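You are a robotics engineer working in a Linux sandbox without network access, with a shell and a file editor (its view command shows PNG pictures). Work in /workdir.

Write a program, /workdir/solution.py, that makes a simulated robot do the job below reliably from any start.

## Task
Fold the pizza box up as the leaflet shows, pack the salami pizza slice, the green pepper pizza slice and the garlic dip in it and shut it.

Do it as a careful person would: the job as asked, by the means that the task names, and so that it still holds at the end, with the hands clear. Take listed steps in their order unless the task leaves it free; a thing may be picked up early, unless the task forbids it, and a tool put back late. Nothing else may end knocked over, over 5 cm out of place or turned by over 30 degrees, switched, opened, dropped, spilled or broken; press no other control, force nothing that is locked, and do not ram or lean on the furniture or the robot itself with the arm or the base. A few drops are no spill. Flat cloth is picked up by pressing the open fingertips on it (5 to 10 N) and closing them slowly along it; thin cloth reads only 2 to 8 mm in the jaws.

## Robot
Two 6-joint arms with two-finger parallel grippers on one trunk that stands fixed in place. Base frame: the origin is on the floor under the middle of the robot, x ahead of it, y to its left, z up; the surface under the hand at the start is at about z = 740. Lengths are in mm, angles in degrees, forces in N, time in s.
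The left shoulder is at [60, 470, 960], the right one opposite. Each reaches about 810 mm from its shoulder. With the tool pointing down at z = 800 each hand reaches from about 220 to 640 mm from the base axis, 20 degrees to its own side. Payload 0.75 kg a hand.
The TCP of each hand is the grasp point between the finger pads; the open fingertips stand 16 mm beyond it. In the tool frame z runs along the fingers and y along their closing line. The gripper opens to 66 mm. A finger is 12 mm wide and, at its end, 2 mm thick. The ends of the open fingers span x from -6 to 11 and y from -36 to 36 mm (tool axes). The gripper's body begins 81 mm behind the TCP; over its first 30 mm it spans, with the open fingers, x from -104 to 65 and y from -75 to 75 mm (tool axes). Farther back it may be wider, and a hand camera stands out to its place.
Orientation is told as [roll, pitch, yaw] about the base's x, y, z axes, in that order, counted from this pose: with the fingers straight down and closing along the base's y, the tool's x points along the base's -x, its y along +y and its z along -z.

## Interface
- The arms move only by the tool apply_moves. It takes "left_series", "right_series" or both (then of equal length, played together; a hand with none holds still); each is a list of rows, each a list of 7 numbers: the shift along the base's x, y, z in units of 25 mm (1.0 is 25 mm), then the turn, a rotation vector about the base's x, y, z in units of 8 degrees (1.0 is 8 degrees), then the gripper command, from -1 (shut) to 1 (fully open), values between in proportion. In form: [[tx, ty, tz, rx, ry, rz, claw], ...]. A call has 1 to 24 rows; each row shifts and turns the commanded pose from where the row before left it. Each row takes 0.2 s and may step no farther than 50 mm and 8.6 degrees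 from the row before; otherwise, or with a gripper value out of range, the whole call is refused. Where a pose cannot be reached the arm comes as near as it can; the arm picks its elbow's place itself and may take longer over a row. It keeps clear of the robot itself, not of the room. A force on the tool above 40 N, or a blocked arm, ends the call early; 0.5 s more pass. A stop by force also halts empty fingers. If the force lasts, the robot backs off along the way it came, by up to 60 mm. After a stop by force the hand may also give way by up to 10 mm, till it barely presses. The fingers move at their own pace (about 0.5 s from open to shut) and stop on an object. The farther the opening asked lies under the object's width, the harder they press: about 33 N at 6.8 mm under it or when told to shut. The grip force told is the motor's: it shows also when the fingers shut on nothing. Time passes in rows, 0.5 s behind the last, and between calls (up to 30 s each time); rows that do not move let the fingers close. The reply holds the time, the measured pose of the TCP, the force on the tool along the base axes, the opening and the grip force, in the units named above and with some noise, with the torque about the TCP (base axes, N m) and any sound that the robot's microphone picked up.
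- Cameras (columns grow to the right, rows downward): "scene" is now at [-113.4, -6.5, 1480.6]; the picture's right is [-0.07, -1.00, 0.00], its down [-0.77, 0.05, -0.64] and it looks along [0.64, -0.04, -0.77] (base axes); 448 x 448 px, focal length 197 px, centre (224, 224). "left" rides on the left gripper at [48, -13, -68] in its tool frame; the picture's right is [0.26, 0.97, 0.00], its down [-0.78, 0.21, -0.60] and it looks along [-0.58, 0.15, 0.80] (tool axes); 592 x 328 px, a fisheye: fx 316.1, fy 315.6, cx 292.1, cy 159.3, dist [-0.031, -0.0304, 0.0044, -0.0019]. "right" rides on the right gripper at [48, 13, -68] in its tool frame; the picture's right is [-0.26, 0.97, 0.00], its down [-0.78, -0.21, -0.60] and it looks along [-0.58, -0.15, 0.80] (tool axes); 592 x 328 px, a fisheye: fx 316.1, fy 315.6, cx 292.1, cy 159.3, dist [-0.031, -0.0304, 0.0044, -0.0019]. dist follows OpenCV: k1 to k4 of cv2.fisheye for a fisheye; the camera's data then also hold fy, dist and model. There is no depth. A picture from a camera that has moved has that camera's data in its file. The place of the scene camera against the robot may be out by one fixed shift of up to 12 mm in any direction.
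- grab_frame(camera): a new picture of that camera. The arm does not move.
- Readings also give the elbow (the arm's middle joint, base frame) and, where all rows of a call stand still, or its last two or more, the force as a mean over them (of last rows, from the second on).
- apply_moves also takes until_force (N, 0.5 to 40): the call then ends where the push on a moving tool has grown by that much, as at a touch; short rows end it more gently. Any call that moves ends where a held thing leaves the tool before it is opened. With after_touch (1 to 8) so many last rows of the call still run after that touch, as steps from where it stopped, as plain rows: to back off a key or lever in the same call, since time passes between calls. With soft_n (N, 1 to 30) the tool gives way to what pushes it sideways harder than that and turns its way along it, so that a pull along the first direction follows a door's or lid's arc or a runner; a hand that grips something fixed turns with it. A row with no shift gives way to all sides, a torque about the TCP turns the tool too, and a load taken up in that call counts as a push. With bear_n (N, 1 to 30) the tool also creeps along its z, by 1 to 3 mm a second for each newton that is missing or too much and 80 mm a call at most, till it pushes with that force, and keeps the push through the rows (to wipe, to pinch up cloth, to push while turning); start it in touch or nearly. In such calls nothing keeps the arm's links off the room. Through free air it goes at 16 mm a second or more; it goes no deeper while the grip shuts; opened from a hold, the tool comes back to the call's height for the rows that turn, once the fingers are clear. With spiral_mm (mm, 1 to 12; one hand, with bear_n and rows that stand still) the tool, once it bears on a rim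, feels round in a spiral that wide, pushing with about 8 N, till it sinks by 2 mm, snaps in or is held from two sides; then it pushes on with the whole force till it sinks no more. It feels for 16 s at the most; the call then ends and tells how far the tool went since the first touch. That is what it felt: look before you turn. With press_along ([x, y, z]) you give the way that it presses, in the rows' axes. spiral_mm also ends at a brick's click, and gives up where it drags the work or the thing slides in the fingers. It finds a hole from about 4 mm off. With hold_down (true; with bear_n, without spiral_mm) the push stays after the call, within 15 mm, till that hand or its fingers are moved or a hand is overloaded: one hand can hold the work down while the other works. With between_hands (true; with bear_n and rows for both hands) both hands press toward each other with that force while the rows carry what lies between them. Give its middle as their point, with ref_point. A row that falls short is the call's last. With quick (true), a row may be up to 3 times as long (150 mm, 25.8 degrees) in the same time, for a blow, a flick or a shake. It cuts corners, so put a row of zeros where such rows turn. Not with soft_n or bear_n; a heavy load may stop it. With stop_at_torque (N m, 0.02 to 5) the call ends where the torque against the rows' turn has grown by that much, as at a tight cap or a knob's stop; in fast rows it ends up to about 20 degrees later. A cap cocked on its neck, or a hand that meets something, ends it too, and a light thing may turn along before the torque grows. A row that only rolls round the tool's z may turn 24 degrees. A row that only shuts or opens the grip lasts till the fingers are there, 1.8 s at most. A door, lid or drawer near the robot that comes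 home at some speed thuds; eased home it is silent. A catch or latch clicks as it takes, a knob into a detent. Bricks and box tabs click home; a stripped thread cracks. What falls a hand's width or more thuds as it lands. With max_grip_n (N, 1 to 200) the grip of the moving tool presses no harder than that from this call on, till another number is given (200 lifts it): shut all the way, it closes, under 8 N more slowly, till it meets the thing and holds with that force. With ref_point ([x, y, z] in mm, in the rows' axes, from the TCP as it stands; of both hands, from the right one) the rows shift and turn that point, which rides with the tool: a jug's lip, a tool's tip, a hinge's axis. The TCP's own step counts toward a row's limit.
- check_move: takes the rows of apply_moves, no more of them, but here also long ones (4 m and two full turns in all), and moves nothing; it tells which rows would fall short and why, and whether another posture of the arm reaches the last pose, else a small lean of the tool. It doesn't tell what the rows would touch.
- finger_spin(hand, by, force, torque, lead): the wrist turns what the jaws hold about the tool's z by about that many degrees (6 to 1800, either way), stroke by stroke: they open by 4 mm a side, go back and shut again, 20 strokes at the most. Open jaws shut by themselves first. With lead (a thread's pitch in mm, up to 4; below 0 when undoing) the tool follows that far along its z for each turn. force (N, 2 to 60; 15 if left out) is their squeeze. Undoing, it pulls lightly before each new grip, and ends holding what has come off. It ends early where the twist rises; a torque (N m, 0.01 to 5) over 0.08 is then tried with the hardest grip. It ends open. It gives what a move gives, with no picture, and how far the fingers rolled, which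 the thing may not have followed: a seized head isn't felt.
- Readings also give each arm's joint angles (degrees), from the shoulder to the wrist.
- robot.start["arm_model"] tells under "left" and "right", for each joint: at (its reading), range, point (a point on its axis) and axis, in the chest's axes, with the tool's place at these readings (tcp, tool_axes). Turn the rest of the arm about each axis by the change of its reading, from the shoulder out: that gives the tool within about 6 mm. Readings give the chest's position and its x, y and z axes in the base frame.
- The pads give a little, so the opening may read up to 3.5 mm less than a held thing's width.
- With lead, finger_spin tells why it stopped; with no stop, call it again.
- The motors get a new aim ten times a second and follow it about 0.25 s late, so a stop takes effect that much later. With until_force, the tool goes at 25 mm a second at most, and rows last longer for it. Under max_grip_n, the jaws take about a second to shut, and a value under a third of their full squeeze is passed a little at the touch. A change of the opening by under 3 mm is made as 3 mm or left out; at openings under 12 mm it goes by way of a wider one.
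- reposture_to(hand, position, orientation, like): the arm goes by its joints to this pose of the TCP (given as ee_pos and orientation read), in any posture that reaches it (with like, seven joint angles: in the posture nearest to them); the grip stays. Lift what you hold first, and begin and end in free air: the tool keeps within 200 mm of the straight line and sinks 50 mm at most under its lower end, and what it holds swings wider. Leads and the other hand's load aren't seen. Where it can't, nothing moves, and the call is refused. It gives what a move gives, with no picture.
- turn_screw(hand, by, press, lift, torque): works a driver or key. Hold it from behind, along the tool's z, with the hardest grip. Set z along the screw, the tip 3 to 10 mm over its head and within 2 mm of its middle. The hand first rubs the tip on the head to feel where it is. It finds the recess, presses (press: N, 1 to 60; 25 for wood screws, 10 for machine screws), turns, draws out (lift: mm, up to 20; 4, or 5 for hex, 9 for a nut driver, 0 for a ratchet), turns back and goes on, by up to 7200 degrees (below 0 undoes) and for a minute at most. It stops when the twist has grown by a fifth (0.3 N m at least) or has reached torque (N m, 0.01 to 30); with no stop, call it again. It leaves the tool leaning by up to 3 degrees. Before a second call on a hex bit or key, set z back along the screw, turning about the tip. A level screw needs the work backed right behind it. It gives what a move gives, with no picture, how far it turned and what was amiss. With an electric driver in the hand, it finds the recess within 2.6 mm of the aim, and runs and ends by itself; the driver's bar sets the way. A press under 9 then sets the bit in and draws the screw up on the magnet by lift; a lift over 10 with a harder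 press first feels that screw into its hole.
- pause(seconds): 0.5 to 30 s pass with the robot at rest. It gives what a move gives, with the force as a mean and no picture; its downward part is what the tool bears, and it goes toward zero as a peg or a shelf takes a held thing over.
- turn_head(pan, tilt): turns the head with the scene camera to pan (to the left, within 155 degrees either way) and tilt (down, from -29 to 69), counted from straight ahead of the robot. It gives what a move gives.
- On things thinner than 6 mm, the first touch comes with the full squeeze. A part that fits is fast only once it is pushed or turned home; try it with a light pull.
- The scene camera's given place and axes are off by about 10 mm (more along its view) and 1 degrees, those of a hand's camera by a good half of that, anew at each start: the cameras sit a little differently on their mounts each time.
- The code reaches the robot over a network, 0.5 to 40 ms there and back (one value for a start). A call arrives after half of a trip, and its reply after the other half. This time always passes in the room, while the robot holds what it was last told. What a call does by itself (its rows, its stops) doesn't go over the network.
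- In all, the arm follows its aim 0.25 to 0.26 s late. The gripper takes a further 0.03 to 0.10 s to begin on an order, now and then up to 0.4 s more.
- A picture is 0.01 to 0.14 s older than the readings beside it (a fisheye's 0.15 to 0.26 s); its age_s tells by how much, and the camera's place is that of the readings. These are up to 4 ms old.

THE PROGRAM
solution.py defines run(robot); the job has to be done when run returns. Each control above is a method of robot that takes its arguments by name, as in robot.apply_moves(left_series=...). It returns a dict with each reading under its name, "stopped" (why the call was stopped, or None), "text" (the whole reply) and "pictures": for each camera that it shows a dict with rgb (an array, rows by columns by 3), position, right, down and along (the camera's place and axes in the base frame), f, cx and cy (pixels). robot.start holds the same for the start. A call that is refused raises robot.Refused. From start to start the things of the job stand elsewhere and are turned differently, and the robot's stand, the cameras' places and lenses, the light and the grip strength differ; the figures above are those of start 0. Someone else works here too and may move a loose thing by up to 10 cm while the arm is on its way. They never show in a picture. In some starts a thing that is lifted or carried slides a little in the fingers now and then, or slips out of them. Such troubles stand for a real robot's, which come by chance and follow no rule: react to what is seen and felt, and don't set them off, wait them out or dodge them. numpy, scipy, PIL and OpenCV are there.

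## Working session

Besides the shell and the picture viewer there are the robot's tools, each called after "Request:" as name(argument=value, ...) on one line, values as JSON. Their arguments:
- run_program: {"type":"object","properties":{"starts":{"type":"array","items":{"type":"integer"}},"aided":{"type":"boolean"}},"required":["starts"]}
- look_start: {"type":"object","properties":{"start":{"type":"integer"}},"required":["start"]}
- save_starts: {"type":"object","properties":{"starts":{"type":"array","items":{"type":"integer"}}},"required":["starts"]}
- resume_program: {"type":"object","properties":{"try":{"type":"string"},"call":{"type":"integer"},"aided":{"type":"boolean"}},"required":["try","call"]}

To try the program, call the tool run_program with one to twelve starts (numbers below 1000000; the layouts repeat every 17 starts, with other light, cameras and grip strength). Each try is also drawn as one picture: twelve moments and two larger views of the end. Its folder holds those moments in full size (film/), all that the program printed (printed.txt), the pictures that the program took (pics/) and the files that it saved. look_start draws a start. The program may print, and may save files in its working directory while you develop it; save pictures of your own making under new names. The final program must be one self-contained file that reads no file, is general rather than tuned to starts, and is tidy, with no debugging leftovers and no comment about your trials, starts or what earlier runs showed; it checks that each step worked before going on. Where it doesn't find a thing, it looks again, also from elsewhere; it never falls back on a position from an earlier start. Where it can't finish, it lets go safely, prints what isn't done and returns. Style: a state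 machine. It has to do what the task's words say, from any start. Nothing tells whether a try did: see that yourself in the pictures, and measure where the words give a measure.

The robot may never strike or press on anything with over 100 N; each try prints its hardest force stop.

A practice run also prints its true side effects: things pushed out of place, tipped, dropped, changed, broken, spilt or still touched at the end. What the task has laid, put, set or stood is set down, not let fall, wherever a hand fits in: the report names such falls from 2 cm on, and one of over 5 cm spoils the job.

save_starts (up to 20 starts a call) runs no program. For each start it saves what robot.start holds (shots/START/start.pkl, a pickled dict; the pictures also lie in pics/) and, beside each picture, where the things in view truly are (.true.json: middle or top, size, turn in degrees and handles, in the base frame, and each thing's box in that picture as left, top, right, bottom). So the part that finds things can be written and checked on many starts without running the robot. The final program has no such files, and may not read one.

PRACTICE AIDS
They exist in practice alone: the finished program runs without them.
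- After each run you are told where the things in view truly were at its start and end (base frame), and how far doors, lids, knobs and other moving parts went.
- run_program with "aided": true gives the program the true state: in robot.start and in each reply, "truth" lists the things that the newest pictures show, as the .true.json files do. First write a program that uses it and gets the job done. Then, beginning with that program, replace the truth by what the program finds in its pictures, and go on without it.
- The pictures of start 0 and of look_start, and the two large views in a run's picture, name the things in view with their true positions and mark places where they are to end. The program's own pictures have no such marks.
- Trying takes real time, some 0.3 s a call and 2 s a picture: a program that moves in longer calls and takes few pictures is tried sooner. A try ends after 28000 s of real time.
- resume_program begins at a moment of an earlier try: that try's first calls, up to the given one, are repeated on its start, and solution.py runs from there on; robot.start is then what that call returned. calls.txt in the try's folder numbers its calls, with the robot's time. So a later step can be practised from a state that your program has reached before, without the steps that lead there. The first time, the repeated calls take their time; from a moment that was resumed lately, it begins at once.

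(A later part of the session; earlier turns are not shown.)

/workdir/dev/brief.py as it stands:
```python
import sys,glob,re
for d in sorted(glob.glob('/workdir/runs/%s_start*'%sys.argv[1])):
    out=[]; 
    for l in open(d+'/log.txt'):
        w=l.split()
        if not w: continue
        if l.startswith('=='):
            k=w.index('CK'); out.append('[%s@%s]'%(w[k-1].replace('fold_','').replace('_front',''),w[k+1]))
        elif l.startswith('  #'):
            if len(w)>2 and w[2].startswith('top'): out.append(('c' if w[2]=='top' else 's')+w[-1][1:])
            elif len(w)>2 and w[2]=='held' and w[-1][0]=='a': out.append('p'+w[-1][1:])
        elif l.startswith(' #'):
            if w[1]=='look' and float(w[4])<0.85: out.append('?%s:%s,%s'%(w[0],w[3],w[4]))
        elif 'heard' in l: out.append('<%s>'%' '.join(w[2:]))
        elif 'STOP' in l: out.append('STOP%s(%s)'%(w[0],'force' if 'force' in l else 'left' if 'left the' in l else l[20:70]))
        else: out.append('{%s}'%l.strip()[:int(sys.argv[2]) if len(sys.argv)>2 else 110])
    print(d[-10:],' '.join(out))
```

Request:
run_program(starts=[34,35,37,38,39,41,43,45], aided=true)

```text
start 34: the program ran to its end; ended at 0 s after 0 calls; force stops 0; side effects: none; picture: runs/062_start34/film.png
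truly, at the start (base frame, mm): pizza box middle [539.0, -265.0, 741.0], turned 5.0 degrees; salami pizza slice middle [636.0, 243.0, 761.0], turned -90.0 degrees; pizza box inside top [539.0, -264.0, 743.0], turned 5.0 degrees; green pepper pizza slice middle [549.0, 242.0, 761.0], turned 90.0 degrees; garlic dip middle [454.0, 243.0, 764.0], turned -90.0 degrees; pizza box left back ear middle [418.0, -160.0, 741.0], turned to 0.0 degrees (shut 90.0, open 0.0); pizza box left side middle [428.0, -275.0, 741.0], turned to 0.0 degrees (shut 90.0, open 0.0); pizza box left lid wing middle [417.0, -45.0, 741.0], turned to 0.0 degrees (shut 90.0, open 0.0); pizza box back wall middle [528.0, -149.0, 741.0], turned to -0.0 degrees (shut 90.0, open 0.0); pizza box lid flap middle [508.0, 67.0, 741.0], turned to 0.0 degrees (shut 90.0, open 0.0); pizza box lid middle [518.0, -39.0, 741.0], turned to 0.0 degrees (shut 90.0, open 0.0); pizza box left front ear middle [439.0, -392.0, 741.0], turned to -0.0 degrees (shut 90.0, open 0.0)
truly, at the end (base frame, mm): pizza box middle [539.0, -265.0, 741.0], turned 5.0 degrees; salami pizza slice middle [636.0, 243.0, 761.0], turned -90.0 degrees; pizza box inside top [539.0, -264.0, 743.0], turned 5.0 degrees; green pepper pizza slice middle [549.0, 242.0, 761.0], turned 90.0 degrees; garlic dip middle [454.0, 243.0, 764.0], turned -90.0 degrees; pizza box left back ear middle [418.0, -160.0, 741.0], turned to 0.0 degrees (shut 90.0, open 0.0); pizza box left side middle [428.0, -275.0, 741.0], turned to 0.0 degrees (shut 90.0, open 0.0); pizza box left lid wing middle [417.0, -45.0, 741.0], turned to 0.0 degrees (shut 90.0, open 0.0); pizza box back wall middle [528.0, -149.0, 741.0], turned to -0.0 degrees (shut 90.0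, open 0.0); pizza box lid flap middle [508.0, 67.0, 741.0], turned to 0.0 degrees (shut 90.0, open 0.0); pizza box lid middle [518.0, -39.0, 741.0], turned to 0.0 degrees (shut 90.0, open 0.0); pizza box left front ear middle [439.0, -392.0, 741.0], turned to -0.0 degrees (shut 90.0, open 0.0)
truly, parts that move: pizza box left back ear turns from 90 (shut) to 0 (open) degrees: 0 at the start, 0 to 0 on the way, 0 at the end; pizza box left side turns from 90 (shut) to 0 (open) degrees: 0 at the start, 0 to 0 on the way, 0 at the end; pizza box left lid wing turns from 90 (shut) to 0 (open) degrees: 0 at the start, 0 to 0 on the way, 0 at the end; pizza box back wall turns from 90 (shut) to 0 (open) degrees: -0 at the start, -0 to -0 on the way, -0 at the end; pizza box lid flap turns from 90 (shut) to 0 (open) degrees: 0 at the start, 0 to 0 on the way, 0 at the end; pizza box lid turns from 90 (shut) to 0 (open) degrees: 0 at the start, 0 to 0 on the way, 0 at the end; pizza box left front ear turns from 90 (shut) to 0 (open) degrees: -0 at the start, -0 to -0 on the way, -0 at the end
CRASH

start 35: the program ran to its end; ended at 0 s after 0 calls; force stops 0; side effects: none; picture: runs/062_start35/film.png
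truly, at the start (base frame, mm): pizza box middle [496.0, -273.0, 741.0], turned 10.0 degrees; salami pizza slice middle [642.0, 240.0, 761.0], turned -90.0 degrees; pizza box inside top [495.0, -272.0, 743.0], turned 10.0 degrees; green pepper pizza slice middle [555.0, 239.0, 761.0], turned 90.0 degrees; garlic dip middle [460.0, 240.0, 764.0], turned -90.0 degrees; pizza box left lid wing middle [355.0, -65.0, 741.0], turned to 0.0 degrees (shut 90.0, open 0.0); pizza box left back ear middle [366.0, -179.0, 741.0], turned to 0.0 degrees (shut 90.0, open 0.0); pizza box lid middle [455.0, -50.0, 741.0], turned to 0.0 degrees (shut 90.0, open 0.0); pizza box left side middle [386.0, -293.0, 741.0], turned to 0.0 degrees (shut 90.0, open 0.0); pizza box back wall middle [475.0, -159.0, 741.0], turned to -0.0 degrees (shut 90.0, open 0.0); pizza box lid flap middle [436.0, 55.0, 741.0], turned to 0.0 degrees (shut 90.0, open 0.0); pizza box right lid wing middle [554.0, -28.0, 741.0], turned to 0.0 degrees (shut 90.0, open 0.0)
truly, at the end (base frame, mm): pizza box middle [496.0, -273.0, 741.0], turned 10.0 degrees; salami pizza slice middle [642.0, 240.0, 761.0], turned -90.0 degrees; pizza box inside top [495.0, -272.0, 743.0], turned 10.0 degrees; green pepper pizza slice middle [555.0, 239.0, 761.0], turned 90.0 degrees; garlic dip middle [460.0, 240.0, 764.0], turned -90.0 degrees; pizza box left lid wing middle [355.0, -65.0, 741.0], turned to 0.0 degrees (shut 90.0, open 0.0); pizza box left back ear middle [366.0, -179.0, 741.0], turned to 0.0 degrees (shut 90.0, open 0.0); pizza box lid middle [455.0, -50.0, 741.0], turned to 0.0 degrees (shut 90.0, open 0.0); pizza box left side middle [386.0, -293.0, 741.0], turned to 0.0 degrees (shut 90.0, open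 0.0); pizza box back wall middle [475.0, -159.0, 741.0], turned to -0.0 degrees (shut 90.0, open 0.0); pizza box lid flap middle [436.0, 55.0, 741.0], turned to 0.0 degrees (shut 90.0, open 0.0); pizza box right lid wing middle [554.0, -28.0, 741.0], turned to 0.0 degrees (shut 90.0, open 0.0)
truly, parts that move: pizza box left lid wing turns from 90 (shut) to 0 (open) degrees: 0 at the start, 0 to 0 on the way, 0 at the end; pizza box left back ear turns from 90 (shut) to 0 (open) degrees: 0 at the start, 0 to 0 on the way, 0 at the end; pizza box lid turns from 90 (shut) to 0 (open) degrees: 0 at the start, 0 to 0 on the way, 0 at the end; pizza box left side turns from 90 (shut) to 0 (open) degrees: 0 at the start, 0 to 0 on the way, 0 at the end; pizza box back wall turns from 90 (shut) to 0 (open) degrees: -0 at the start, -0 to -0 on the way, -0 at the end; pizza box lid flap turns from 90 (shut) to 0 (open) degrees: 0 at the start, 0 to 0 on the way, 0 at the end; pizza box right lid wing turns from 90 (shut) to 0 (open) degrees: 0 at the start, 0 to 0 on the way, 0 at the end
CRASH

start 37: the program ran to its end; ended at 0 s after 0 calls; force stops 0; side effects: none; picture: runs/062_start37/film.png
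truly, at the start (base frame, mm): pizza box middle [329.0, -65.0, 741.0], turned -5.0 degrees; salami pizza slice middle [440.0, 452.0, 761.0], turned -89.0 degrees; pizza box inside top [329.0, -63.0, 743.0], turned -5.0 degrees; green pepper pizza slice middle [353.0, 450.0, 761.0], turned 91.0 degrees; garlic dip middle [258.0, 449.0, 764.0], turned -89.0 degrees; pizza box left back ear middle [228.0, 60.0, 741.0], turned to 0.0 degrees (shut 90.0, open 0.0); pizza box back wall middle [339.0, 51.0, 741.0], turned to -0.0 degrees (shut 90.0, open 0.0); pizza box left side middle [218.0, -55.0, 741.0], turned to 0.0 degrees (shut 90.0, open 0.0); pizza serving board middle [348.0, 450.0, 746.0], turned -89.0 degrees; pizza box left lid wing middle [248.0, 174.0, 741.0], turned to 0.0 degrees (shut 90.0, open 0.0); pizza box lid middle [349.0, 162.0, 741.0], turned to 0.0 degrees (shut 90.0, open 0.0); pizza box right back ear middle [449.0, 41.0, 741.0], turned to 0.0 degrees (shut 90.0, open 0.0); pizza box right side middle [440.0, -74.0, 741.0], turned to 0.0 degrees (shut 90.0, open 0.0); pizza box right lid wing middle [450.0, 156.0, 741.0], turned to 0.0 degrees (shut 90.0, open 0.0); pizza box front wall middle [319.0, -181.0, 741.0], turned to -0.0 degrees (shut 90.0, open 0.0); pizza box left front ear middle [208.0, -172.0, 741.0], turned to -0.0 degrees (shut 90.0, open 0.0)
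truly, at the end (base frame, mm): pizza box middle [329.0, -65.0, 741.0], turned -5.0 degrees; salami pizza slice middle [440.0, 452.0, 761.0], turned -89.0 degrees; pizza box inside top [329.0, -63.0, 743.0], turned -5.0 degrees; green pepper pizza slice middle [353.0, 450.0, 761.0], turned 91.0 degrees; garlic dip middle [258.0, 449.0, 764.0], turned -89.0 degrees; pizza box left back ear middle [228.0, 60.0, 741.0], turned to 0.0 degrees (shut 90.0, open 0.0); pizza box back wall middle [339.0, 51.0, 741.0], turned to -0.0 degrees (shut 90.0, open 0.0); pizza box left side middle [218.0, -55.0, 741.0], turned to 0.0 degrees (shut 90.0, open 0.0); pizza serving board middle [348.0, 450.0, 746.0], turned -89.0 degrees; pizza box left lid wing middle [248.0, 174.0, 741.0], turned to 0.0 degrees (shut 90.0, open 0.0); pizza box lid middle [349.0, 162.0, 741.0], turned to 0.0 degrees (shut 90.0, open 0.0); pizza box right back ear middle [449.0, 41.0, 741.0], turned to 0.0 degrees (shut 90.0, open 0.0); pizza box right side middle [440.0, -74.0, 741.0], turned to 0.0 degrees (shut 90.0, open 0.0); pizza box right lid wing middle [450.0, 156.0, 741.0], turned to 0.0 degrees (shut 90.0, open 0.0); pizza box front wall middle [319.0, -181.0, 741.0], turned to -0.0 degrees (shut 90.0, open 0.0); pizza box left front ear middle [208.0, -172.0, 741.0], turned to -0.0 degrees (shut 90.0, open 0.0)
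truly, parts that move: pizza box left back ear turns from 90 (shut) to 0 (open) degrees: 0 at the start, 0 to 0 on the way, 0 at the end; pizza box back wall turns from 90 (shut) to 0 (open) degrees: -0 at the start, -0 to -0 on the way, -0 at the end; pizza box left side turns from 90 (shut) to 0 (open) degrees: 0 at the start, 0 to 0 on the way, 0 at the end; pizza box left lid wing turns from 90 (shut) to 0 (open) degrees: 0 at the start, 0 to 0 on the way, 0 at the end; pizza box lid turns from 90 (shut) to 0 (open) degrees: 0 at the start, 0 to 0 on the way, 0 at the end; pizza box right back ear turns from 90 (shut) to 0 (open) degrees: 0 at the start, 0 to 0 on the way, 0 at the end; pizza box right side turns from 90 (shut) to 0 (open) degrees: 0 at the start, 0 to 0 on the way, 0 at the end; pizza box right lid wing turns from 90 (shut) to 0 (open) degrees: 0 at the start, 0 to 0 on the way, 0 at the end
CRASH

start 38: the program ran to its end; ended at 0 s after 0 calls; force stops 0; side effects: none; picture: runs/062_start38/film.png
truly, at the start (base frame, mm): pizza box middle [352.0, -178.0, 741.0], turned -9.0 degrees; salami pizza slice middle [492.0, 290.0, 761.0], turned -90.0 degrees; pizza box inside top [352.0, -177.0, 743.0], turned -9.0 degrees; green pepper pizza slice middle [405.0, 289.0, 761.0], turned 90.0 degrees; garlic dip middle [310.0, 290.0, 764.0], turned -90.0 degrees; pizza box left back ear middle [260.0, -47.0, 741.0], turned to 0.0 degrees (shut 90.0, open 0.0); pizza box back wall middle [370.0, -64.0, 741.0], turned to -0.0 degrees (shut 90.0, open 0.0); pizza box left lid wing middle [288.0, 65.0, 741.0], turned to 0.0 degrees (shut 90.0, open 0.0); pizza box left side middle [242.0, -161.0, 741.0], turned to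 0.0 degrees (shut 90.0, open 0.0); pizza box lid middle [387.0, 46.0, 741.0], turned to 0.0 degrees (shut 90.0, open 0.0); pizza serving board middle [400.0, 290.0, 746.0], turned -90.0 degrees; pizza box lid flap middle [404.0, 151.0, 741.0], turned to 0.0 degrees (shut 90.0, open 0.0); pizza box right back ear middle [480.0, -81.0, 741.0], turned to 0.0 degrees (shut 90.0, open 0.0); pizza box right lid wing middle [488.0, 34.0, 741.0], turned to 0.0 degrees (shut 90.0, open 0.0); pizza box right side middle [462.0, -196.0, 741.0], turned to 0.0 degrees (shut 90.0, open 0.0); pizza box left front ear middle [224.0, -277.0, 741.0], turned to -0.0 degrees (shut 90.0, open 0.0)
truly, at the end (base frame, mm): pizza box middle [352.0, -178.0, 741.0], turned -9.0 degrees; salami pizza slice middle [492.0, 290.0, 761.0], turned -90.0 degrees; pizza box inside top [352.0, -177.0, 743.0], turned -9.0 degrees; green pepper pizza slice middle [405.0, 289.0, 761.0], turned 90.0 degrees; garlic dip middle [310.0, 290.0, 764.0], turned -90.0 degrees; pizza box left back ear middle [260.0, -47.0, 741.0], turned to 0.0 degrees (shut 90.0, open 0.0); pizza box back wall middle [370.0, -64.0, 741.0], turned to -0.0 degrees (shut 90.0, open 0.0); pizza box left lid wing middle [288.0, 65.0, 741.0], turned to 0.0 degrees (shut 90.0, open 0.0); pizza box left side middle [242.0, -161.0, 741.0], turned to 0.0 degrees (shut 90.0, open 0.0); pizza box lid middle [387.0, 46.0, 741.0], turned to 0.0 degrees (shut 90.0, open 0.0); pizza serving board middle [400.0, 290.0, 746.0], turned -90.0 degrees; pizza box lid flap middle [404.0, 151.0, 741.0], turned to 0.0 degrees (shut 90.0, open 0.0); pizza box right back ear middle [480.0, -81.0, 741.0], turned to 0.0 degrees (shut 90.0, open 0.0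); pizza box right lid wing middle [488.0, 34.0, 741.0], turned to 0.0 degrees (shut 90.0, open 0.0); pizza box right side middle [462.0, -196.0, 741.0], turned to 0.0 degrees (shut 90.0, open 0.0); pizza box left front ear middle [224.0, -277.0, 741.0], turned to -0.0 degrees (shut 90.0, open 0.0)
truly, parts that move: pizza box left back ear turns from 90 (shut) to 0 (open) degrees: 0 at the start, 0 to 0 on the way, 0 at the end; pizza box back wall turns from 90 (shut) to 0 (open) degrees: -0 at the start, -0 to -0 on the way, -0 at the end; pizza box left lid wing turns from 90 (shut) to 0 (open) degrees: 0 at the start, 0 to 0 on the way, 0 at the end; pizza box left side turns from 90 (shut) to 0 (open) degrees: 0 at the start, 0 to 0 on the way, 0 at the end; pizza box lid turns from 90 (shut) to 0 (open) degrees: 0 at the start, 0 to 0 on the way, 0 at the end; pizza box lid flap turns from 90 (shut) to 0 (open) degrees: 0 at the start, 0 to 0 on the way, 0 at the end; pizza box right back ear turns from 90 (shut) to 0 (open) degrees: 0 at the start, 0 to 0 on the way, 0 at the end; pizza box right lid wing turns from 90 (shut) to 0 (open) degrees: 0 at the start, 0 to 0 on the way, 0 at the end
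CRASH

start 39: the program ran to its end; ended at 0 s after 0 calls; force stops 0; side effects: none; picture: runs/062_start39/film.png
truly, at the start (base frame, mm): pizza box middle [289.0, -90.0, 741.0], turned 11.0 degrees; salami pizza slice middle [442.0, 391.0, 761.0], turned -90.0 degrees; pizza box inside top [288.0, -88.0, 743.0], turned 11.0 degrees; green pepper pizza slice middle [355.0, 389.0, 761.0], turned 90.0 degrees; garlic dip middle [260.0, 390.0, 764.0], turned -90.0 degrees; pizza box right back ear middle [375.0, 45.0, 741.0], turned to 0.0 degrees (shut 90.0, open 0.0); pizza box back wall middle [266.0, 24.0, 741.0], turned to -0.0 degrees (shut 90.0, open 0.0); pizza box right side middle [398.0, -68.0, 741.0], turned to 0.0 degrees (shut 90.0, open 0.0); pizza box right lid wing middle [343.0, 156.0, 741.0], turned to 0.0 degrees (shut 90.0, open 0.0); pizza box lid middle [245.0, 133.0, 741.0], turned to -0.0 degrees (shut 90.0, open 0.0); pizza serving board middle [350.0, 390.0, 746.0], turned -90.0 degrees; pizza box left back ear middle [157.0, 2.0, 741.0], turned to 0.0 degrees (shut 90.0, open 0.0); pizza box left side middle [180.0, -111.0, 741.0], turned to 0.0 degrees (shut 90.0, open 0.0); pizza box right front ear middle [420.0, -184.0, 741.0], turned to -0.0 degrees (shut 90.0, open 0.0); pizza box left lid wing middle [145.0, 117.0, 741.0], turned to 0.0 degrees (shut 90.0, open 0.0); pizza box front wall middle [311.0, -204.0, 741.0], turned to -0.0 degrees (shut 90.0, open 0.0)
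truly, at the end (base frame, mm): pizza box middle [289.0, -90.0, 741.0], turned 11.0 degrees; salami pizza slice middle [442.0, 391.0, 761.0], turned -90.0 degrees; pizza box inside top [288.0, -88.0, 743.0], turned 11.0 degrees; green pepper pizza slice middle [355.0, 389.0, 761.0], turned 90.0 degrees; garlic dip middle [260.0, 390.0, 764.0], turned -90.0 degrees; pizza box right back ear middle [375.0, 45.0, 741.0], turned to 0.0 degrees (shut 90.0, open 0.0); pizza box back wall middle [266.0, 24.0, 741.0], turned to -0.0 degrees (shut 90.0, open 0.0); pizza box right side middle [398.0, -68.0, 741.0], turned to 0.0 degrees (shut 90.0, open 0.0); pizza box right lid wing middle [343.0, 156.0, 741.0], turned to 0.0 degrees (shut 90.0, open 0.0); pizza box lid middle [245.0, 133.0, 741.0], turned to -0.0 degrees (shut 90.0, open 0.0); pizza serving board middle [350.0, 390.0, 746.0], turned -90.0 degrees; pizza box left back ear middle [157.0, 2.0, 741.0], turned to 0.0 degrees (shut 90.0, open 0.0); pizza box left side middle [180.0, -111.0, 741.0], turned to 0.0 degrees (shut 90.0, open 0.0); pizza box right front ear middle [420.0, -184.0, 741.0], turned to -0.0 degrees (shut 90.0, open 0.0); pizza box left lid wing middle [145.0, 117.0, 741.0], turned to 0.0 degrees (shut 90.0, open 0.0); pizza box front wall middle [311.0, -204.0, 741.0], turned to -0.0 degrees (shut 90.0, open 0.0)
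truly, parts that move: pizza box right back ear turns from 90 (shut) to 0 (open) degrees: 0 at the start, 0 to 0 on the way, 0 at the end; pizza box back wall turns from 90 (shut) to 0 (open) degrees: -0 at the start, -0 to -0 on the way, -0 at the end; pizza box right side turns from 90 (shut) to 0 (open) degrees: 0 at the start, 0 to 0 on the way, 0 at the end; pizza box right lid wing turns from 90 (shut) to 0 (open) degrees: 0 at the start, 0 to 0 on the way, 0 at the end; pizza box lid turns from 90 (shut) to 0 (open) degrees: -0 at the start, -0 to -0 on the way, -0 at the end; pizza box left back ear turns from 90 (shut) to 0 (open) degrees: 0 at the start, 0 to 0 on the way, 0 at the end; pizza box left side turns from 90 (shut) to 0 (open) degrees: 0 at the start, 0 to 0 on the way, 0 at the end; pizza box right front ear turns from 90 (shut) to 0 (open) degrees: -0 at the start, -0 to -0 on the way, -0 at the end
CRASH

start 41: the program ran to its end; ended at 0 s after 0 calls; force stops 0; side effects: none; picture: runs/062_start41/film.png
truly, at the start (base frame, mm): pizza box middle [406.0, -88.0, 741.0], turned 3.0 degrees; salami pizza slice middle [542.0, 390.0, 761.0], turned -90.0 degrees; pizza box inside top [406.0, -86.0, 743.0], turned 3.0 degrees; green pepper pizza slice middle [455.0, 389.0, 761.0], turned 90.0 degrees; garlic dip middle [360.0, 390.0, 764.0], turned -90.0 degrees; pizza box left side middle [295.0, -95.0, 741.0], turned to 0.0 degrees (shut 90.0, open 0.0); pizza serving board middle [450.0, 390.0, 746.0], turned -90.0 degrees; pizza box left back ear middle [289.0, 21.0, 741.0], turned to 0.0 degrees (shut 90.0, open 0.0); pizza box back wall middle [399.0, 28.0, 741.0], turned to -0.0 degrees (shut 90.0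, open 0.0); pizza box lid flap middle [387.0, 245.0, 741.0], turned to 0.0 degrees (shut 90.0, open 0.0); pizza box right side middle [517.0, -82.0, 741.0], turned to 0.0 degrees (shut 90.0, open 0.0); pizza box front wall middle [413.0, -204.0, 741.0], turned to -0.0 degrees (shut 90.0, open 0.0); pizza box right back ear middle [510.0, 34.0, 741.0], turned to 0.0 degrees (shut 90.0, open 0.0); pizza box left front ear middle [302.0, -212.0, 741.0], turned to -0.0 degrees (shut 90.0, open 0.0); pizza box lid middle [393.0, 139.0, 741.0], turned to 0.0 degrees (shut 90.0, open 0.0); pizza box left lid wing middle [292.0, 136.0, 741.0], turned to 0.0 degrees (shut 90.0, open 0.0)
truly, at the end (base frame, mm): pizza box middle [406.0, -88.0, 741.0], turned 3.0 degrees; salami pizza slice middle [542.0, 390.0, 761.0], turned -90.0 degrees; pizza box inside top [406.0, -86.0, 743.0], turned 3.0 degrees; green pepper pizza slice middle [455.0, 389.0, 761.0], turned 90.0 degrees; garlic dip middle [360.0, 390.0, 764.0], turned -90.0 degrees; pizza box left side middle [295.0, -95.0, 741.0], turned to 0.0 degrees (shut 90.0, open 0.0); pizza serving board middle [450.0, 390.0, 746.0], turned -90.0 degrees; pizza box left back ear middle [289.0, 21.0, 741.0], turned to 0.0 degrees (shut 90.0, open 0.0); pizza box back wall middle [399.0, 28.0, 741.0], turned to -0.0 degrees (shut 90.0, open 0.0); pizza box lid flap middle [387.0, 245.0, 741.0], turned to 0.0 degrees (shut 90.0, open 0.0); pizza box right side middle [517.0, -82.0, 741.0], turned to 0.0 degrees (shut 90.0, open 0.0); pizza box front wall middle [413.0, -204.0, 741.0], turned to -0.0 degrees (shut 90.0, open 0.0); pizza box right back ear middle [510.0, 34.0, 741.0], turned to 0.0 degrees (shut 90.0, open 0.0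); pizza box left front ear middle [302.0, -212.0, 741.0], turned to -0.0 degrees (shut 90.0, open 0.0); pizza box lid middle [393.0, 139.0, 741.0], turned to 0.0 degrees (shut 90.0, open 0.0); pizza box left lid wing middle [292.0, 136.0, 741.0], turned to 0.0 degrees (shut 90.0, open 0.0)
truly, parts that move: pizza box left side turns from 90 (shut) to 0 (open) degrees: 0 at the start, 0 to 0 on the way, 0 at the end; pizza box left back ear turns from 90 (shut) to 0 (open) degrees: 0 at the start, 0 to 0 on the way, 0 at the end; pizza box back wall turns from 90 (shut) to 0 (open) degrees: -0 at the start, -0 to -0 on the way, -0 at the end; pizza box lid flap turns from 90 (shut) to 0 (open) degrees: 0 at the start, 0 to 0 on the way, 0 at the end; pizza box right side turns from 90 (shut) to 0 (open) degrees: 0 at the start, 0 to 0 on the way, 0 at the end; pizza box front wall turns from 90 (shut) to 0 (open) degrees: -0 at the start, -0 to -0 on the way, -0 at the end; pizza box right back ear turns from 90 (shut) to 0 (open) degrees: 0 at the start, 0 to 0 on the way, 0 at the end; pizza box left front ear turns from 90 (shut) to 0 (open) degrees: -0 at the start, -0 to -0 on the way, -0 at the end
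CRASH

start 43: the program ran to its end; ended at 0 s after 0 calls; force stops 0; side effects: none; picture: runs/062_start43/film.png
truly, at the start (base frame, mm): pizza box middle [322.0, -167.0, 741.0], turned 12.0 degrees; salami pizza slice middle [489.0, 345.0, 761.0], turned -90.0 degrees; pizza box inside top [322.0, -166.0, 743.0], turned 12.0 degrees; green pepper pizza slice middle [402.0, 344.0, 761.0], turned 90.0 degrees; garlic dip middle [307.0, 345.0, 764.0], turned -90.0 degrees; pizza box right back ear middle [408.0, -32.0, 741.0], turned to 0.0 degrees (shut 90.0, open 0.0); pizza box back wall middle [299.0, -53.0, 741.0], turned to -0.0 degrees (shut 90.0, open 0.0); pizza box right lid wing middle [375.0, 79.0, 741.0], turned to 0.0 degrees (shut 90.0, open 0.0); pizza box lid middle [277.0, 55.0, 741.0], turned to -0.0 degrees (shut 90.0, open 0.0); pizza serving board middle [397.0, 344.0, 746.0], turned -90.0 degrees; pizza box right side middle [431.0, -145.0, 741.0], turned to 0.0 degrees (shut 90.0, open 0.0); pizza box left back ear middle [190.0, -76.0, 741.0], turned to 0.0 degrees (shut 90.0, open 0.0); pizza box left lid wing middle [177.0, 38.0, 741.0], turned to 0.0 degrees (shut 90.0, open 0.0); pizza box lid flap middle [255.0, 160.0, 741.0], turned to 0.0 degrees (shut 90.0, open 0.0); pizza box left side middle [213.0, -190.0, 741.0], turned to -0.0 degrees (shut 90.0, open 0.0); pizza box right front ear middle [455.0, -260.0, 741.0], turned to -0.0 degrees (shut 90.0, open 0.0)
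truly, at the end (base frame, mm): pizza box middle [322.0, -167.0, 741.0], turned 12.0 degrees; salami pizza slice middle [489.0, 345.0, 761.0], turned -90.0 degrees; pizza box inside top [322.0, -166.0, 743.0], turned 12.0 degrees; green pepper pizza slice middle [402.0, 344.0, 761.0], turned 90.0 degrees; garlic dip middle [307.0, 345.0, 764.0], turned -90.0 degrees; pizza box right back ear middle [408.0, -32.0, 741.0], turned to 0.0 degrees (shut 90.0, open 0.0); pizza box back wall middle [299.0, -53.0, 741.0], turned to -0.0 degrees (shut 90.0, open 0.0); pizza box right lid wing middle [375.0, 79.0, 741.0], turned to 0.0 degrees (shut 90.0, open 0.0); pizza box lid middle [277.0, 55.0, 741.0], turned to -0.0 degrees (shut 90.0, open 0.0); pizza serving board middle [397.0, 344.0, 746.0], turned -90.0 degrees; pizza box right side middle [431.0, -145.0, 741.0], turned to 0.0 degrees (shut 90.0, open 0.0); pizza box left back ear middle [190.0, -76.0, 741.0], turned to 0.0 degrees (shut 90.0, open 0.0); pizza box left lid wing middle [177.0, 38.0, 741.0], turned to 0.0 degrees (shut 90.0, open 0.0); pizza box lid flap middle [255.0, 160.0, 741.0], turned to 0.0 degrees (shut 90.0, open 0.0); pizza box left side middle [213.0, -190.0, 741.0], turned to -0.0 degrees (shut 90.0, open 0.0); pizza box right front ear middle [455.0, -260.0, 741.0], turned to -0.0 degrees (shut 90.0, open 0.0)
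truly, parts that move: pizza box right back ear turns from 90 (shut) to 0 (open) degrees: 0 at the start, 0 to 0 on the way, 0 at the end; pizza box back wall turns from 90 (shut) to 0 (open) degrees: -0 at the start, -0 to -0 on the way, -0 at the end; pizza box right lid wing turns from 90 (shut) to 0 (open) degrees: 0 at the start, 0 to 0 on the way, 0 at the end; pizza box lid turns from 90 (shut) to 0 (open) degrees: -0 at the start, -0 to -0 on the way, -0 at the end; pizza box right side turns from 90 (shut) to 0 (open) degrees: 0 at the start, 0 to 0 on the way, 0 at the end; pizza box left back ear turns from 90 (shut) to 0 (open) degrees: 0 at the start, 0 to 0 on the way, 0 at the end; pizza box left lid wing turns from 90 (shut) to 0 (open) degrees: 0 at the start, 0 to 0 on the way, 0 at the end; pizza box lid flap turns from 90 (shut) to 0 (open) degrees: 0 at the start, 0 to 0 on the way, 0 at the end
CRASH

start 45: the program ran to its end; ended at 0 s after 0 calls; force stops 0; side effects: none; picture: runs/062_start45/film.png
truly, at the start (base frame, mm): pizza box middle [485.0, -262.0, 741.0], turned 7.0 degrees; salami pizza slice middle [634.0, 302.0, 761.0], turned -91.0 degrees; pizza box inside top [485.0, -260.0, 743.0], turned 7.0 degrees; green pepper pizza slice middle [547.0, 302.0, 761.0], turned 89.0 degrees; garlic dip middle [452.0, 304.0, 764.0], turned -91.0 degrees; pizza box left back ear middle [362.0, -159.0, 741.0], turned to 0.0 degrees (shut 90.0, open 0.0); pizza box left lid wing middle [358.0, -44.0, 741.0], turned to 0.0 degrees (shut 90.0, open 0.0); pizza box lid flap middle [447.0, 70.0, 741.0], turned to 0.0 degrees (shut 90.0, open 0.0); pizza box left side middle [375.0, -274.0, 741.0], turned to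 0.0 degrees (shut 90.0, open 0.0); pizza box back wall middle [472.0, -146.0, 741.0], turned to -0.0 degrees (shut 90.0, open 0.0); pizza box lid middle [459.0, -36.0, 741.0], turned to 0.0 degrees (shut 90.0, open 0.0); pizza serving board middle [542.0, 303.0, 746.0], turned -91.0 degrees; pizza box left front ear middle [388.0, -391.0, 741.0], turned to -0.0 degrees (shut 90.0, open 0.0)
truly, at the end (base frame, mm): pizza box middle [485.0, -262.0, 741.0], turned 7.0 degrees; salami pizza slice middle [634.0, 302.0, 761.0], turned -91.0 degrees; pizza box inside top [485.0, -260.0, 743.0], turned 7.0 degrees; green pepper pizza slice middle [547.0, 302.0, 761.0], turned 89.0 degrees; garlic dip middle [452.0, 304.0, 764.0], turned -91.0 degrees; pizza box left back ear middle [362.0, -159.0, 741.0], turned to 0.0 degrees (shut 90.0, open 0.0); pizza box left lid wing middle [358.0, -44.0, 741.0], turned to 0.0 degrees (shut 90.0, open 0.0); pizza box lid flap middle [447.0, 70.0, 741.0], turned to 0.0 degrees (shut 90.0, open 0.0); pizza box left side middle [375.0, -274.0, 741.0], turned to 0.0 degrees (shut 90.0, open 0.0); pizza box back wall middle [472.0, -146.0, 741.0], turned to -0.0 degrees (shut 90.0, open 0.0); pizza box lid middle [459.0, -36.0, 741.0], turned to 0.0 degrees (shut 90.0, open 0.0); pizza serving board middle [542.0, 303.0, 746.0], turned -91.0 degrees; pizza box left front ear middle [388.0, -391.0, 741.0], turned to -0.0 degrees (shut 90.0, open 0.0)
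truly, parts that move: pizza box left back ear turns from 90 (shut) to 0 (open) degrees: 0 at the start, 0 to 0 on the way, 0 at the end; pizza box left lid wing turns from 90 (shut) to 0 (open) degrees: 0 at the start, 0 to 0 on the way, 0 at the end; pizza box lid flap turns from 90 (shut) to 0 (open) degrees: 0 at the start, 0 to 0 on the way, 0 at the end; pizza box left side turns from 90 (shut) to 0 (open) degrees: 0 at the start, 0 to 0 on the way, 0 at the end; pizza box back wall turns from 90 (shut) to 0 (open) degrees: -0 at the start, -0 to -0 on the way, -0 at the end; pizza box lid turns from 90 (shut) to 0 (open) degrees: 0 at the start, 0 to 0 on the way, 0 at the end; pizza box left front ear turns from 90 (shut) to 0 (open) degrees: -0 at the start, -0 to -0 on the way, -0 at the end
CRASH
```

```bash
cd /workdir; python3 dev/brief.py 062 80
```

```text
62_start34 {self.state = getattr(self, self.state)()} {~~~~~~~~~~~~~~~~~~~~~~~~~^^} {File "solution.py", line 2078, in g} {ckpt(J,name+(' '+a[0] if a and isinstance(a[0],str) else '')); return f(J,*a,**k} {~~~~^^^^^^^^^^^^^^^^^^^^^^^^^^^^^^^^^^^^^^^^^^^^^^^^^^^^^^^^^} {File "solution.py", line 2065, in ckpt} {pickle.dump((J,r.T,r.n),open('ck_%d.pkl'%r.n,'wb')); J.robot=r} {~~~~~~~~~~~^^^^^^^^^^^^^^^^^^^^^^^^^^^^^^^^^^^^^^^^} {_pickle.PicklingError: Can't pickle <function salami_pattern at 0x7f197c5ce0c0>:} {END t=0 real=0 539,-265,741 y5 t0}
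62_start35 {self.state = getattr(self, self.state)()} {~~~~~~~~~~~~~~~~~~~~~~~~~^^} {File "solution.py", line 2078, in g} {ckpt(J,name+(' '+a[0] if a and isinstance(a[0],str) else '')); return f(J,*a,**k} {~~~~^^^^^^^^^^^^^^^^^^^^^^^^^^^^^^^^^^^^^^^^^^^^^^^^^^^^^^^^^} {File "solution.py", line 2065, in ckpt} {pickle.dump((J,r.T,r.n),open('ck_%d.pkl'%r.n,'wb')); J.robot=r} {~~~~~~~~~~~^^^^^^^^^^^^^^^^^^^^^^^^^^^^^^^^^^^^^^^^} {_pickle.PicklingError: Can't pickle <function salami_pattern at 0x7f1e88b060c0>:} {END t=0 real=0 496,-273,741 y10 t0}
62_start37 {self.state = getattr(self, self.state)()} {~~~~~~~~~~~~~~~~~~~~~~~~~^^} {File "solution.py", line 2078, in g} {ckpt(J,name+(' '+a[0] if a and isinstance(a[0],str) else '')); return f(J,*a,**k} {~~~~^^^^^^^^^^^^^^^^^^^^^^^^^^^^^^^^^^^^^^^^^^^^^^^^^^^^^^^^^} {File "solution.py", line 2065, in ckpt} {pickle.dump((J,r.T,r.n),open('ck_%d.pkl'%r.n,'wb')); J.robot=r} {~~~~~~~~~~~^^^^^^^^^^^^^^^^^^^^^^^^^^^^^^^^^^^^^^^^} {_pickle.PicklingError: Can't pickle <function salami_pattern at 0x7fa3ba51e0c0>:} {END t=0 real=0 329,-65,741 y-5 t0}
62_start38 {self.state = getattr(self, self.state)()} {~~~~~~~~~~~~~~~~~~~~~~~~~^^} {File "solution.py", line 2078, in g} {ckpt(J,name+(' '+a[0] if a and isinstance(a[0],str) else '')); return f(J,*a,**k} {~~~~^^^^^^^^^^^^^^^^^^^^^^^^^^^^^^^^^^^^^^^^^^^^^^^^^^^^^^^^^} {File "solution.py", line 2065, in ckpt} {pickle.dump((J,r.T,r.n),open('ck_%d.pkl'%r.n,'wb')); J.robot=r} {~~~~~~~~~~~^^^^^^^^^^^^^^^^^^^^^^^^^^^^^^^^^^^^^^^^} {_pickle.PicklingError: Can't pickle <function salami_pattern at 0x7ff283dc20c0>:} {END t=0 real=0 352,-178,741 y-9 t0}
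62_start39 {self.state = getattr(self, self.state)()} {~~~~~~~~~~~~~~~~~~~~~~~~~^^} {File "solution.py", line 2078, in g} {ckpt(J,name+(' '+a[0] if a and isinstance(a[0],str) else '')); return f(J,*a,**k} {~~~~^^^^^^^^^^^^^^^^^^^^^^^^^^^^^^^^^^^^^^^^^^^^^^^^^^^^^^^^^} {File "solution.py", line 2065, in ckpt} {pickle.dump((J,r.T,r.n),open('ck_%d.pkl'%r.n,'wb')); J.robot=r} {~~~~~~~~~~~^^^^^^^^^^^^^^^^^^^^^^^^^^^^^^^^^^^^^^^^} {_pickle.PicklingError: Can't pickle <function salami_pattern at 0x7f29d80be0c0>:} {END t=0 real=0 289,-90,741 y11 t0}
62_start41 {self.state = getattr(self, self.state)()} {~~~~~~~~~~~~~~~~~~~~~~~~~^^} {File "solution.py", line 2078, in g} {ckpt(J,name+(' '+a[0] if a and isinstance(a[0],str) else '')); return f(J,*a,**k} {~~~~^^^^^^^^^^^^^^^^^^^^^^^^^^^^^^^^^^^^^^^^^^^^^^^^^^^^^^^^^} {File "solution.py", line 2065, in ckpt} {pickle.dump((J,r.T,r.n),open('ck_%d.pkl'%r.n,'wb')); J.robot=r} {~~~~~~~~~~~^^^^^^^^^^^^^^^^^^^^^^^^^^^^^^^^^^^^^^^^} {_pickle.PicklingError: Can't pickle <function salami_pattern at 0x7f65cb6ca0c0>:} {END t=0 real=0 406,-88,741 y3 t0}
62_start43 {self.state = getattr(self, self.state)()} {~~~~~~~~~~~~~~~~~~~~~~~~~^^} {File "solution.py", line 2078, in g} {ckpt(J,name+(' '+a[0] if a and isinstance(a[0],str) else '')); return f(J,*a,**k} {~~~~^^^^^^^^^^^^^^^^^^^^^^^^^^^^^^^^^^^^^^^^^^^^^^^^^^^^^^^^^} {File "solution.py", line 2065, in ckpt} {pickle.dump((J,r.T,r.n),open('ck_%d.pkl'%r.n,'wb')); J.robot=r} {~~~~~~~~~~~^^^^^^^^^^^^^^^^^^^^^^^^^^^^^^^^^^^^^^^^} {_pickle.PicklingError: Can't pickle <function salami_pattern at 0x7f5e2c5e60c0>:} {END t=0 real=0 322,-167,741 y12 t0}
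62_start45 {self.state = getattr(self, self.state)()} {~~~~~~~~~~~~~~~~~~~~~~~~~^^} {File "solution.py", line 2078, in g} {ckpt(J,name+(' '+a[0] if a and isinstance(a[0],str) else '')); return f(J,*a,**k} {~~~~^^^^^^^^^^^^^^^^^^^^^^^^^^^^^^^^^^^^^^^^^^^^^^^^^^^^^^^^^} {File "solution.py", line 2065, in ckpt} {pickle.dump((J,r.T,r.n),open('ck_%d.pkl'%r.n,'wb')); J.robot=r} {~~~~~~~~~~~^^^^^^^^^^^^^^^^^^^^^^^^^^^^^^^^^^^^^^^^} {_pickle.PicklingError: Can't pickle <function salami_pattern at 0x7ff010cc60c0>:} {END t=0 real=0 485,-262,741 y7 t0}
```

```bash
cd /workdir && ls && cat dev/aid.py && cat dev/mk.sh && wc -l src/*.py
```

```text
__pycache__
dev
pics
runs
shots
solution.py
src
start0

import pickle, traceback, time
np.set_printoptions(precision=1,suppress=True,linewidth=220)
NAMES={'right side':'side+','left side':'side-','right front ear':'front ear+','left front ear':'front ear-','right back ear':'back ear+','left back ear':'back ear-','front wall':'front','wall top':'top','inner wall':'inner','back wall':'back','lid':'lid','right lid wing':'wing+','left lid wing':'wing-','lid flap':'flap'}
def ab(k): return ''.join(w[0] for w in k.split()[:-1])+(k.split()[-1][0] if ' ' in k else k[:2])+(k[-1] if k[-1] in '+-' else '')
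_print=print; OUT=[]
def print(*a,**k):
    with open('log.txt','a') as f: _print(*a,**k,file=f)
class Logged:
    def __init__(s, robot):
        s._r = robot; s.start = robot.start; s.Refused = robot.Refused; s.log = [('start', {}, robot.start)]; s.T={}; s.now={}; s.n=0; s.clock=0; s._up(robot.start)
    def _up(s,r):
        t=r.get('truth'); t=(t['things'] if isinstance(t,dict) else t) or []; s.clock=r.get('clock',s.clock)
        s.now={NAMES.get(x['name'].replace('pizza box ',''),x['name']):x for x in t}; s.T.update(s.now)
    def __getattr__(s, name):
        if name.startswith('__'): raise AttributeError(name)
        f = getattr(s._r, name)
        def g(**kw):
            try: r = f(**kw)
            except s.Refused as e: print('REFUSED',str(e)[:200]); raise
            s.n+=1
            for line in r['text'].splitlines():
                if line.startswith('heard'): print('#%d'%s.n,line)
            if r.get('stopped'): print('#%d STOP'%s.n,r['stopped'][:90])
            if 'out of reach' in r['text']: print('#%d SHORT'%s.n,r['text'][r['text'].index('out of reach'):][:120].replace('\n',' '))
            q={k:v for k,v in r.items() if k not in('text','truth')}; q['truth']={k:{a:b for a,b in v.items() if a in('centre','yaw','now')} for k,v in (s._up(r) or s.now).items()}
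            if r.get('pictures'): q['pictures']={c:dict(p,rgb=cv2.imencode('.jpg',p['rgb'],[1,96,cv2.IMWRITE_JPEG_SAMPLING_FACTOR,0x111111])[1]) for c,p in r['pictures'].items()}
            q['n']=s.n; s.log.append((name, kw, q)); return r
        return g
    def ang(s,n): return s.T[n]['now'] if n in s.T else -99
    def state(s,only=None):
        b=s.now.get('pizza box')
        return ('%.0f,%.0f,%.0f y%.0f t%.0f '%(*b['centre'],b['yaw'],b.get('tilt',0)) if b else '')+' '.join('%s=%.0f'%(ab(k),s.now[k]['now']) for k in only or CREASES if k in s.now and abs(s.now[k]['now'])>1.5)
    def save(s):
        with open('log.pkl', 'wb') as f: pickle.dump(s.log, f)
def _fnote(f,tag):
    A=f.hand; B=f.belief; w=A.opening(); r=A.robot
    loc=lambda s:B.local(A.point(fingertip(w,s)))-f.middle
    i,o=loc(-f.outer),loc(f.outer); F=np.array(A.reading('wrist_force'))
    print('  #%d %s %s i%.0f,%.0f o%.0f,%.0f F%.0f,%.0f w%.0f/%.0f a%.0f'%(r.n,f.name,tag,i@f.out,i[2],o@f.out,o[2],F[2],F@B.direction(f.out),w,A.reading('finger_force'),r.ang(f.name)))
Flap.note=_fnote
def _hnote(H,tag):
    B=H.belief; F=np.array(H.reading('wrist_force'))@rot_z(B.x[38])
    print('  #%d'%H.robot.n,tag,'p%.0f,%.0f,%.0f'%tuple(B.local(H.point())),'F%.0f,%.0f,%.0f'%tuple(F),'w%.0f/%.0f'%(H.opening(),H.reading('finger_force')),H.robot.state())
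Hand.note=_hnote
def _jnote(J,H,view,fit):
    r=J.robot; B=J.belief; b=r.now.get('pizza box'); r.log.append(('note',('belief',H.name,H.joints(),B.x.copy(),B.cov.copy(),dict(B.mounts),J.guesses),{}))
    d=fit.x[36:39]-vec(*b['centre'][:2],b['yaw']) if b else np.zeros(3); d[2]=wrap(d[2])
    show=[k for k,c in enumerate(CREASES) if c in J.guesses[0] or (c in r.now and abs(fit.x[40+k]-r.ang(c))>8)]
    print(' #%d look %s n%d %.2f s%.1f at %.0f,%.0f,%.0f off %.0f,%.0f,%.1f z%.1f'%(r.n,H.name[0],fit.count,fit.share,fit.surprise,*fit.x[36:39],*d,fit.x[39]-740),
          ' '.join('%s=%.0f~%.0f(%.0f)'%(ab(CREASES[k]),fit.x[40+k],fit.cov[40+k,40+k]**.5,r.ang(CREASES[k])) for k in show))
Job.note=_jnote
def _dnote(f,H,tag,pose):
    r=H.robot; t=r.now.get(f.name); B=H.belief; o=''
    if t:
        c=vec(*t['centre'])+(0 if f.round else rot_z(t['yaw'])@vec(17.5,0,0)); c[2]=t['foot_top_z'][0]+f.height
        b=r.T['pizza box']; l=(c-vec(*b['centre']))@rot_z(b['yaw'])
        o='true uv %.0f,%.0f y%.0f foot %.0f tilt %.0f'%(l[0],l[1],wrap(t['yaw']-b['yaw']+90),t['foot_top_z'][0]-740,t['tilt'])
        if pose is not None: o+=' err %.0f,%.0f,%.1f,%.0f'%(*(pose[:3]-c),0 if f.round else wrap(pose[3]-t['yaw']))
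    print('  #%d %s %s m%.2f tip z%.1f w%.0f/%.1f'%(r.n,f.name[:3],tag,f.match,H.point(TIP)[2]-740,H.opening(),H.reading('finger_force')),o)
Food.note=_dnote
import sys,types
_m=sys.modules['sol']=types.ModuleType('sol')
for _c in list(globals().values()):
    if isinstance(_c,type) and _c.__module__==Job.__module__ and _c is not Job: _c.__module__='sol'; setattr(_m,_c.__name__,_c)
Job.__module__='sol'; _m.Job=Job
def ckpt(J,name):
    r=J.robot; hs=(J.left,J.right); keep=[(h.robot,h.reply) for h in hs]; J.robot=None
    for h in hs: h.robot=None; h.reply={k:v for k,v in h.reply.items() if k!='pictures'}
    pickle.dump((J,r.T,r.n),open('ck_%d.pkl'%r.n,'wb')); J.robot=r
    for h in hs: h.robot=r
    print('== %s CK %d t=%.0f'%(name,r.n,r.clock),r.state())
def load(r,path):
    J,T,r.n=pickle.load(open('/workdir/runs/'+path,'rb')); T.update(r.T); r.T=T; J.robot=r
    for h in (J.left,J.right): h.robot=r
    return J
UNTIL=None
class Enough(Exception): pass
def _wrap(name,is_state):
    f=getattr(Job,name)
    def g(J,*a,**k):
        if is_state and name==UNTIL: ckpt(J,name); raise Enough()
        ckpt(J,name+(' '+a[0] if a and isinstance(a[0],str) else '')); return f(J,*a,**k)
    setattr(Job,name,g)
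for _n in ('survey','fold_sides','fold_ears','raise_front','roll_front','lock_front','crease_lid','raise_lid','pack','shut'): _wrap(_n,True)
_wrap('crease',False)
def main(r): Job(r).run()
def run(robot):
    r = Logged(robot); t=time.time()
    try: main(r)
    except Enough: pass
    except Exception: print(''.join(traceback.format_exc().splitlines(True)[-9:])); _print('CRASH')
    finally: print('END t=%.0f real=%.0f'%(r.clock,time.time()-t),r.state()); r.save()
def resumed(r,*cks):
    """the checkpoint that matches the moment resumed from"""
    def miss(c):
        J=pickle.load(open('/workdir/runs/'+c,'rb'))[0]; q=max((J.left.reply,J.right.reply),key=lambda q:q['clock'])
        return sum(norm(np.array(q[h+'_ee_pos'])-r.start[h+'_ee_pos']) for h in SIDE)
    cks=['%s_start%s/ck_%s.pkl'%tuple(c.split('/')) for c in cks]; c=min(cks,key=miss); print('RESUME',c,'%.1f'%miss(c))
    J=load(r,c); J.left.partner,J.right.partner=J.right,J.left; J.foods=foods()
    for h in (J.left,J.right): h.reply=r.start
    return J
#!/bin/bash
cd /workdir; cat src/*.py dev/aid.py "$@" > solution.py; python3 -m py_compile solution.py && echo built
  166 src/a_geom.py
   83 src/b_box.py
  290 src/c_est.py
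  213 src/d_hand.py
  187 src/e_flap.py
  268 src/f_tray.py
  112 src/g_lid.py
  125 src/h_room.py
  149 src/i_food.py
  402 src/j_job.py
 1995 total
```

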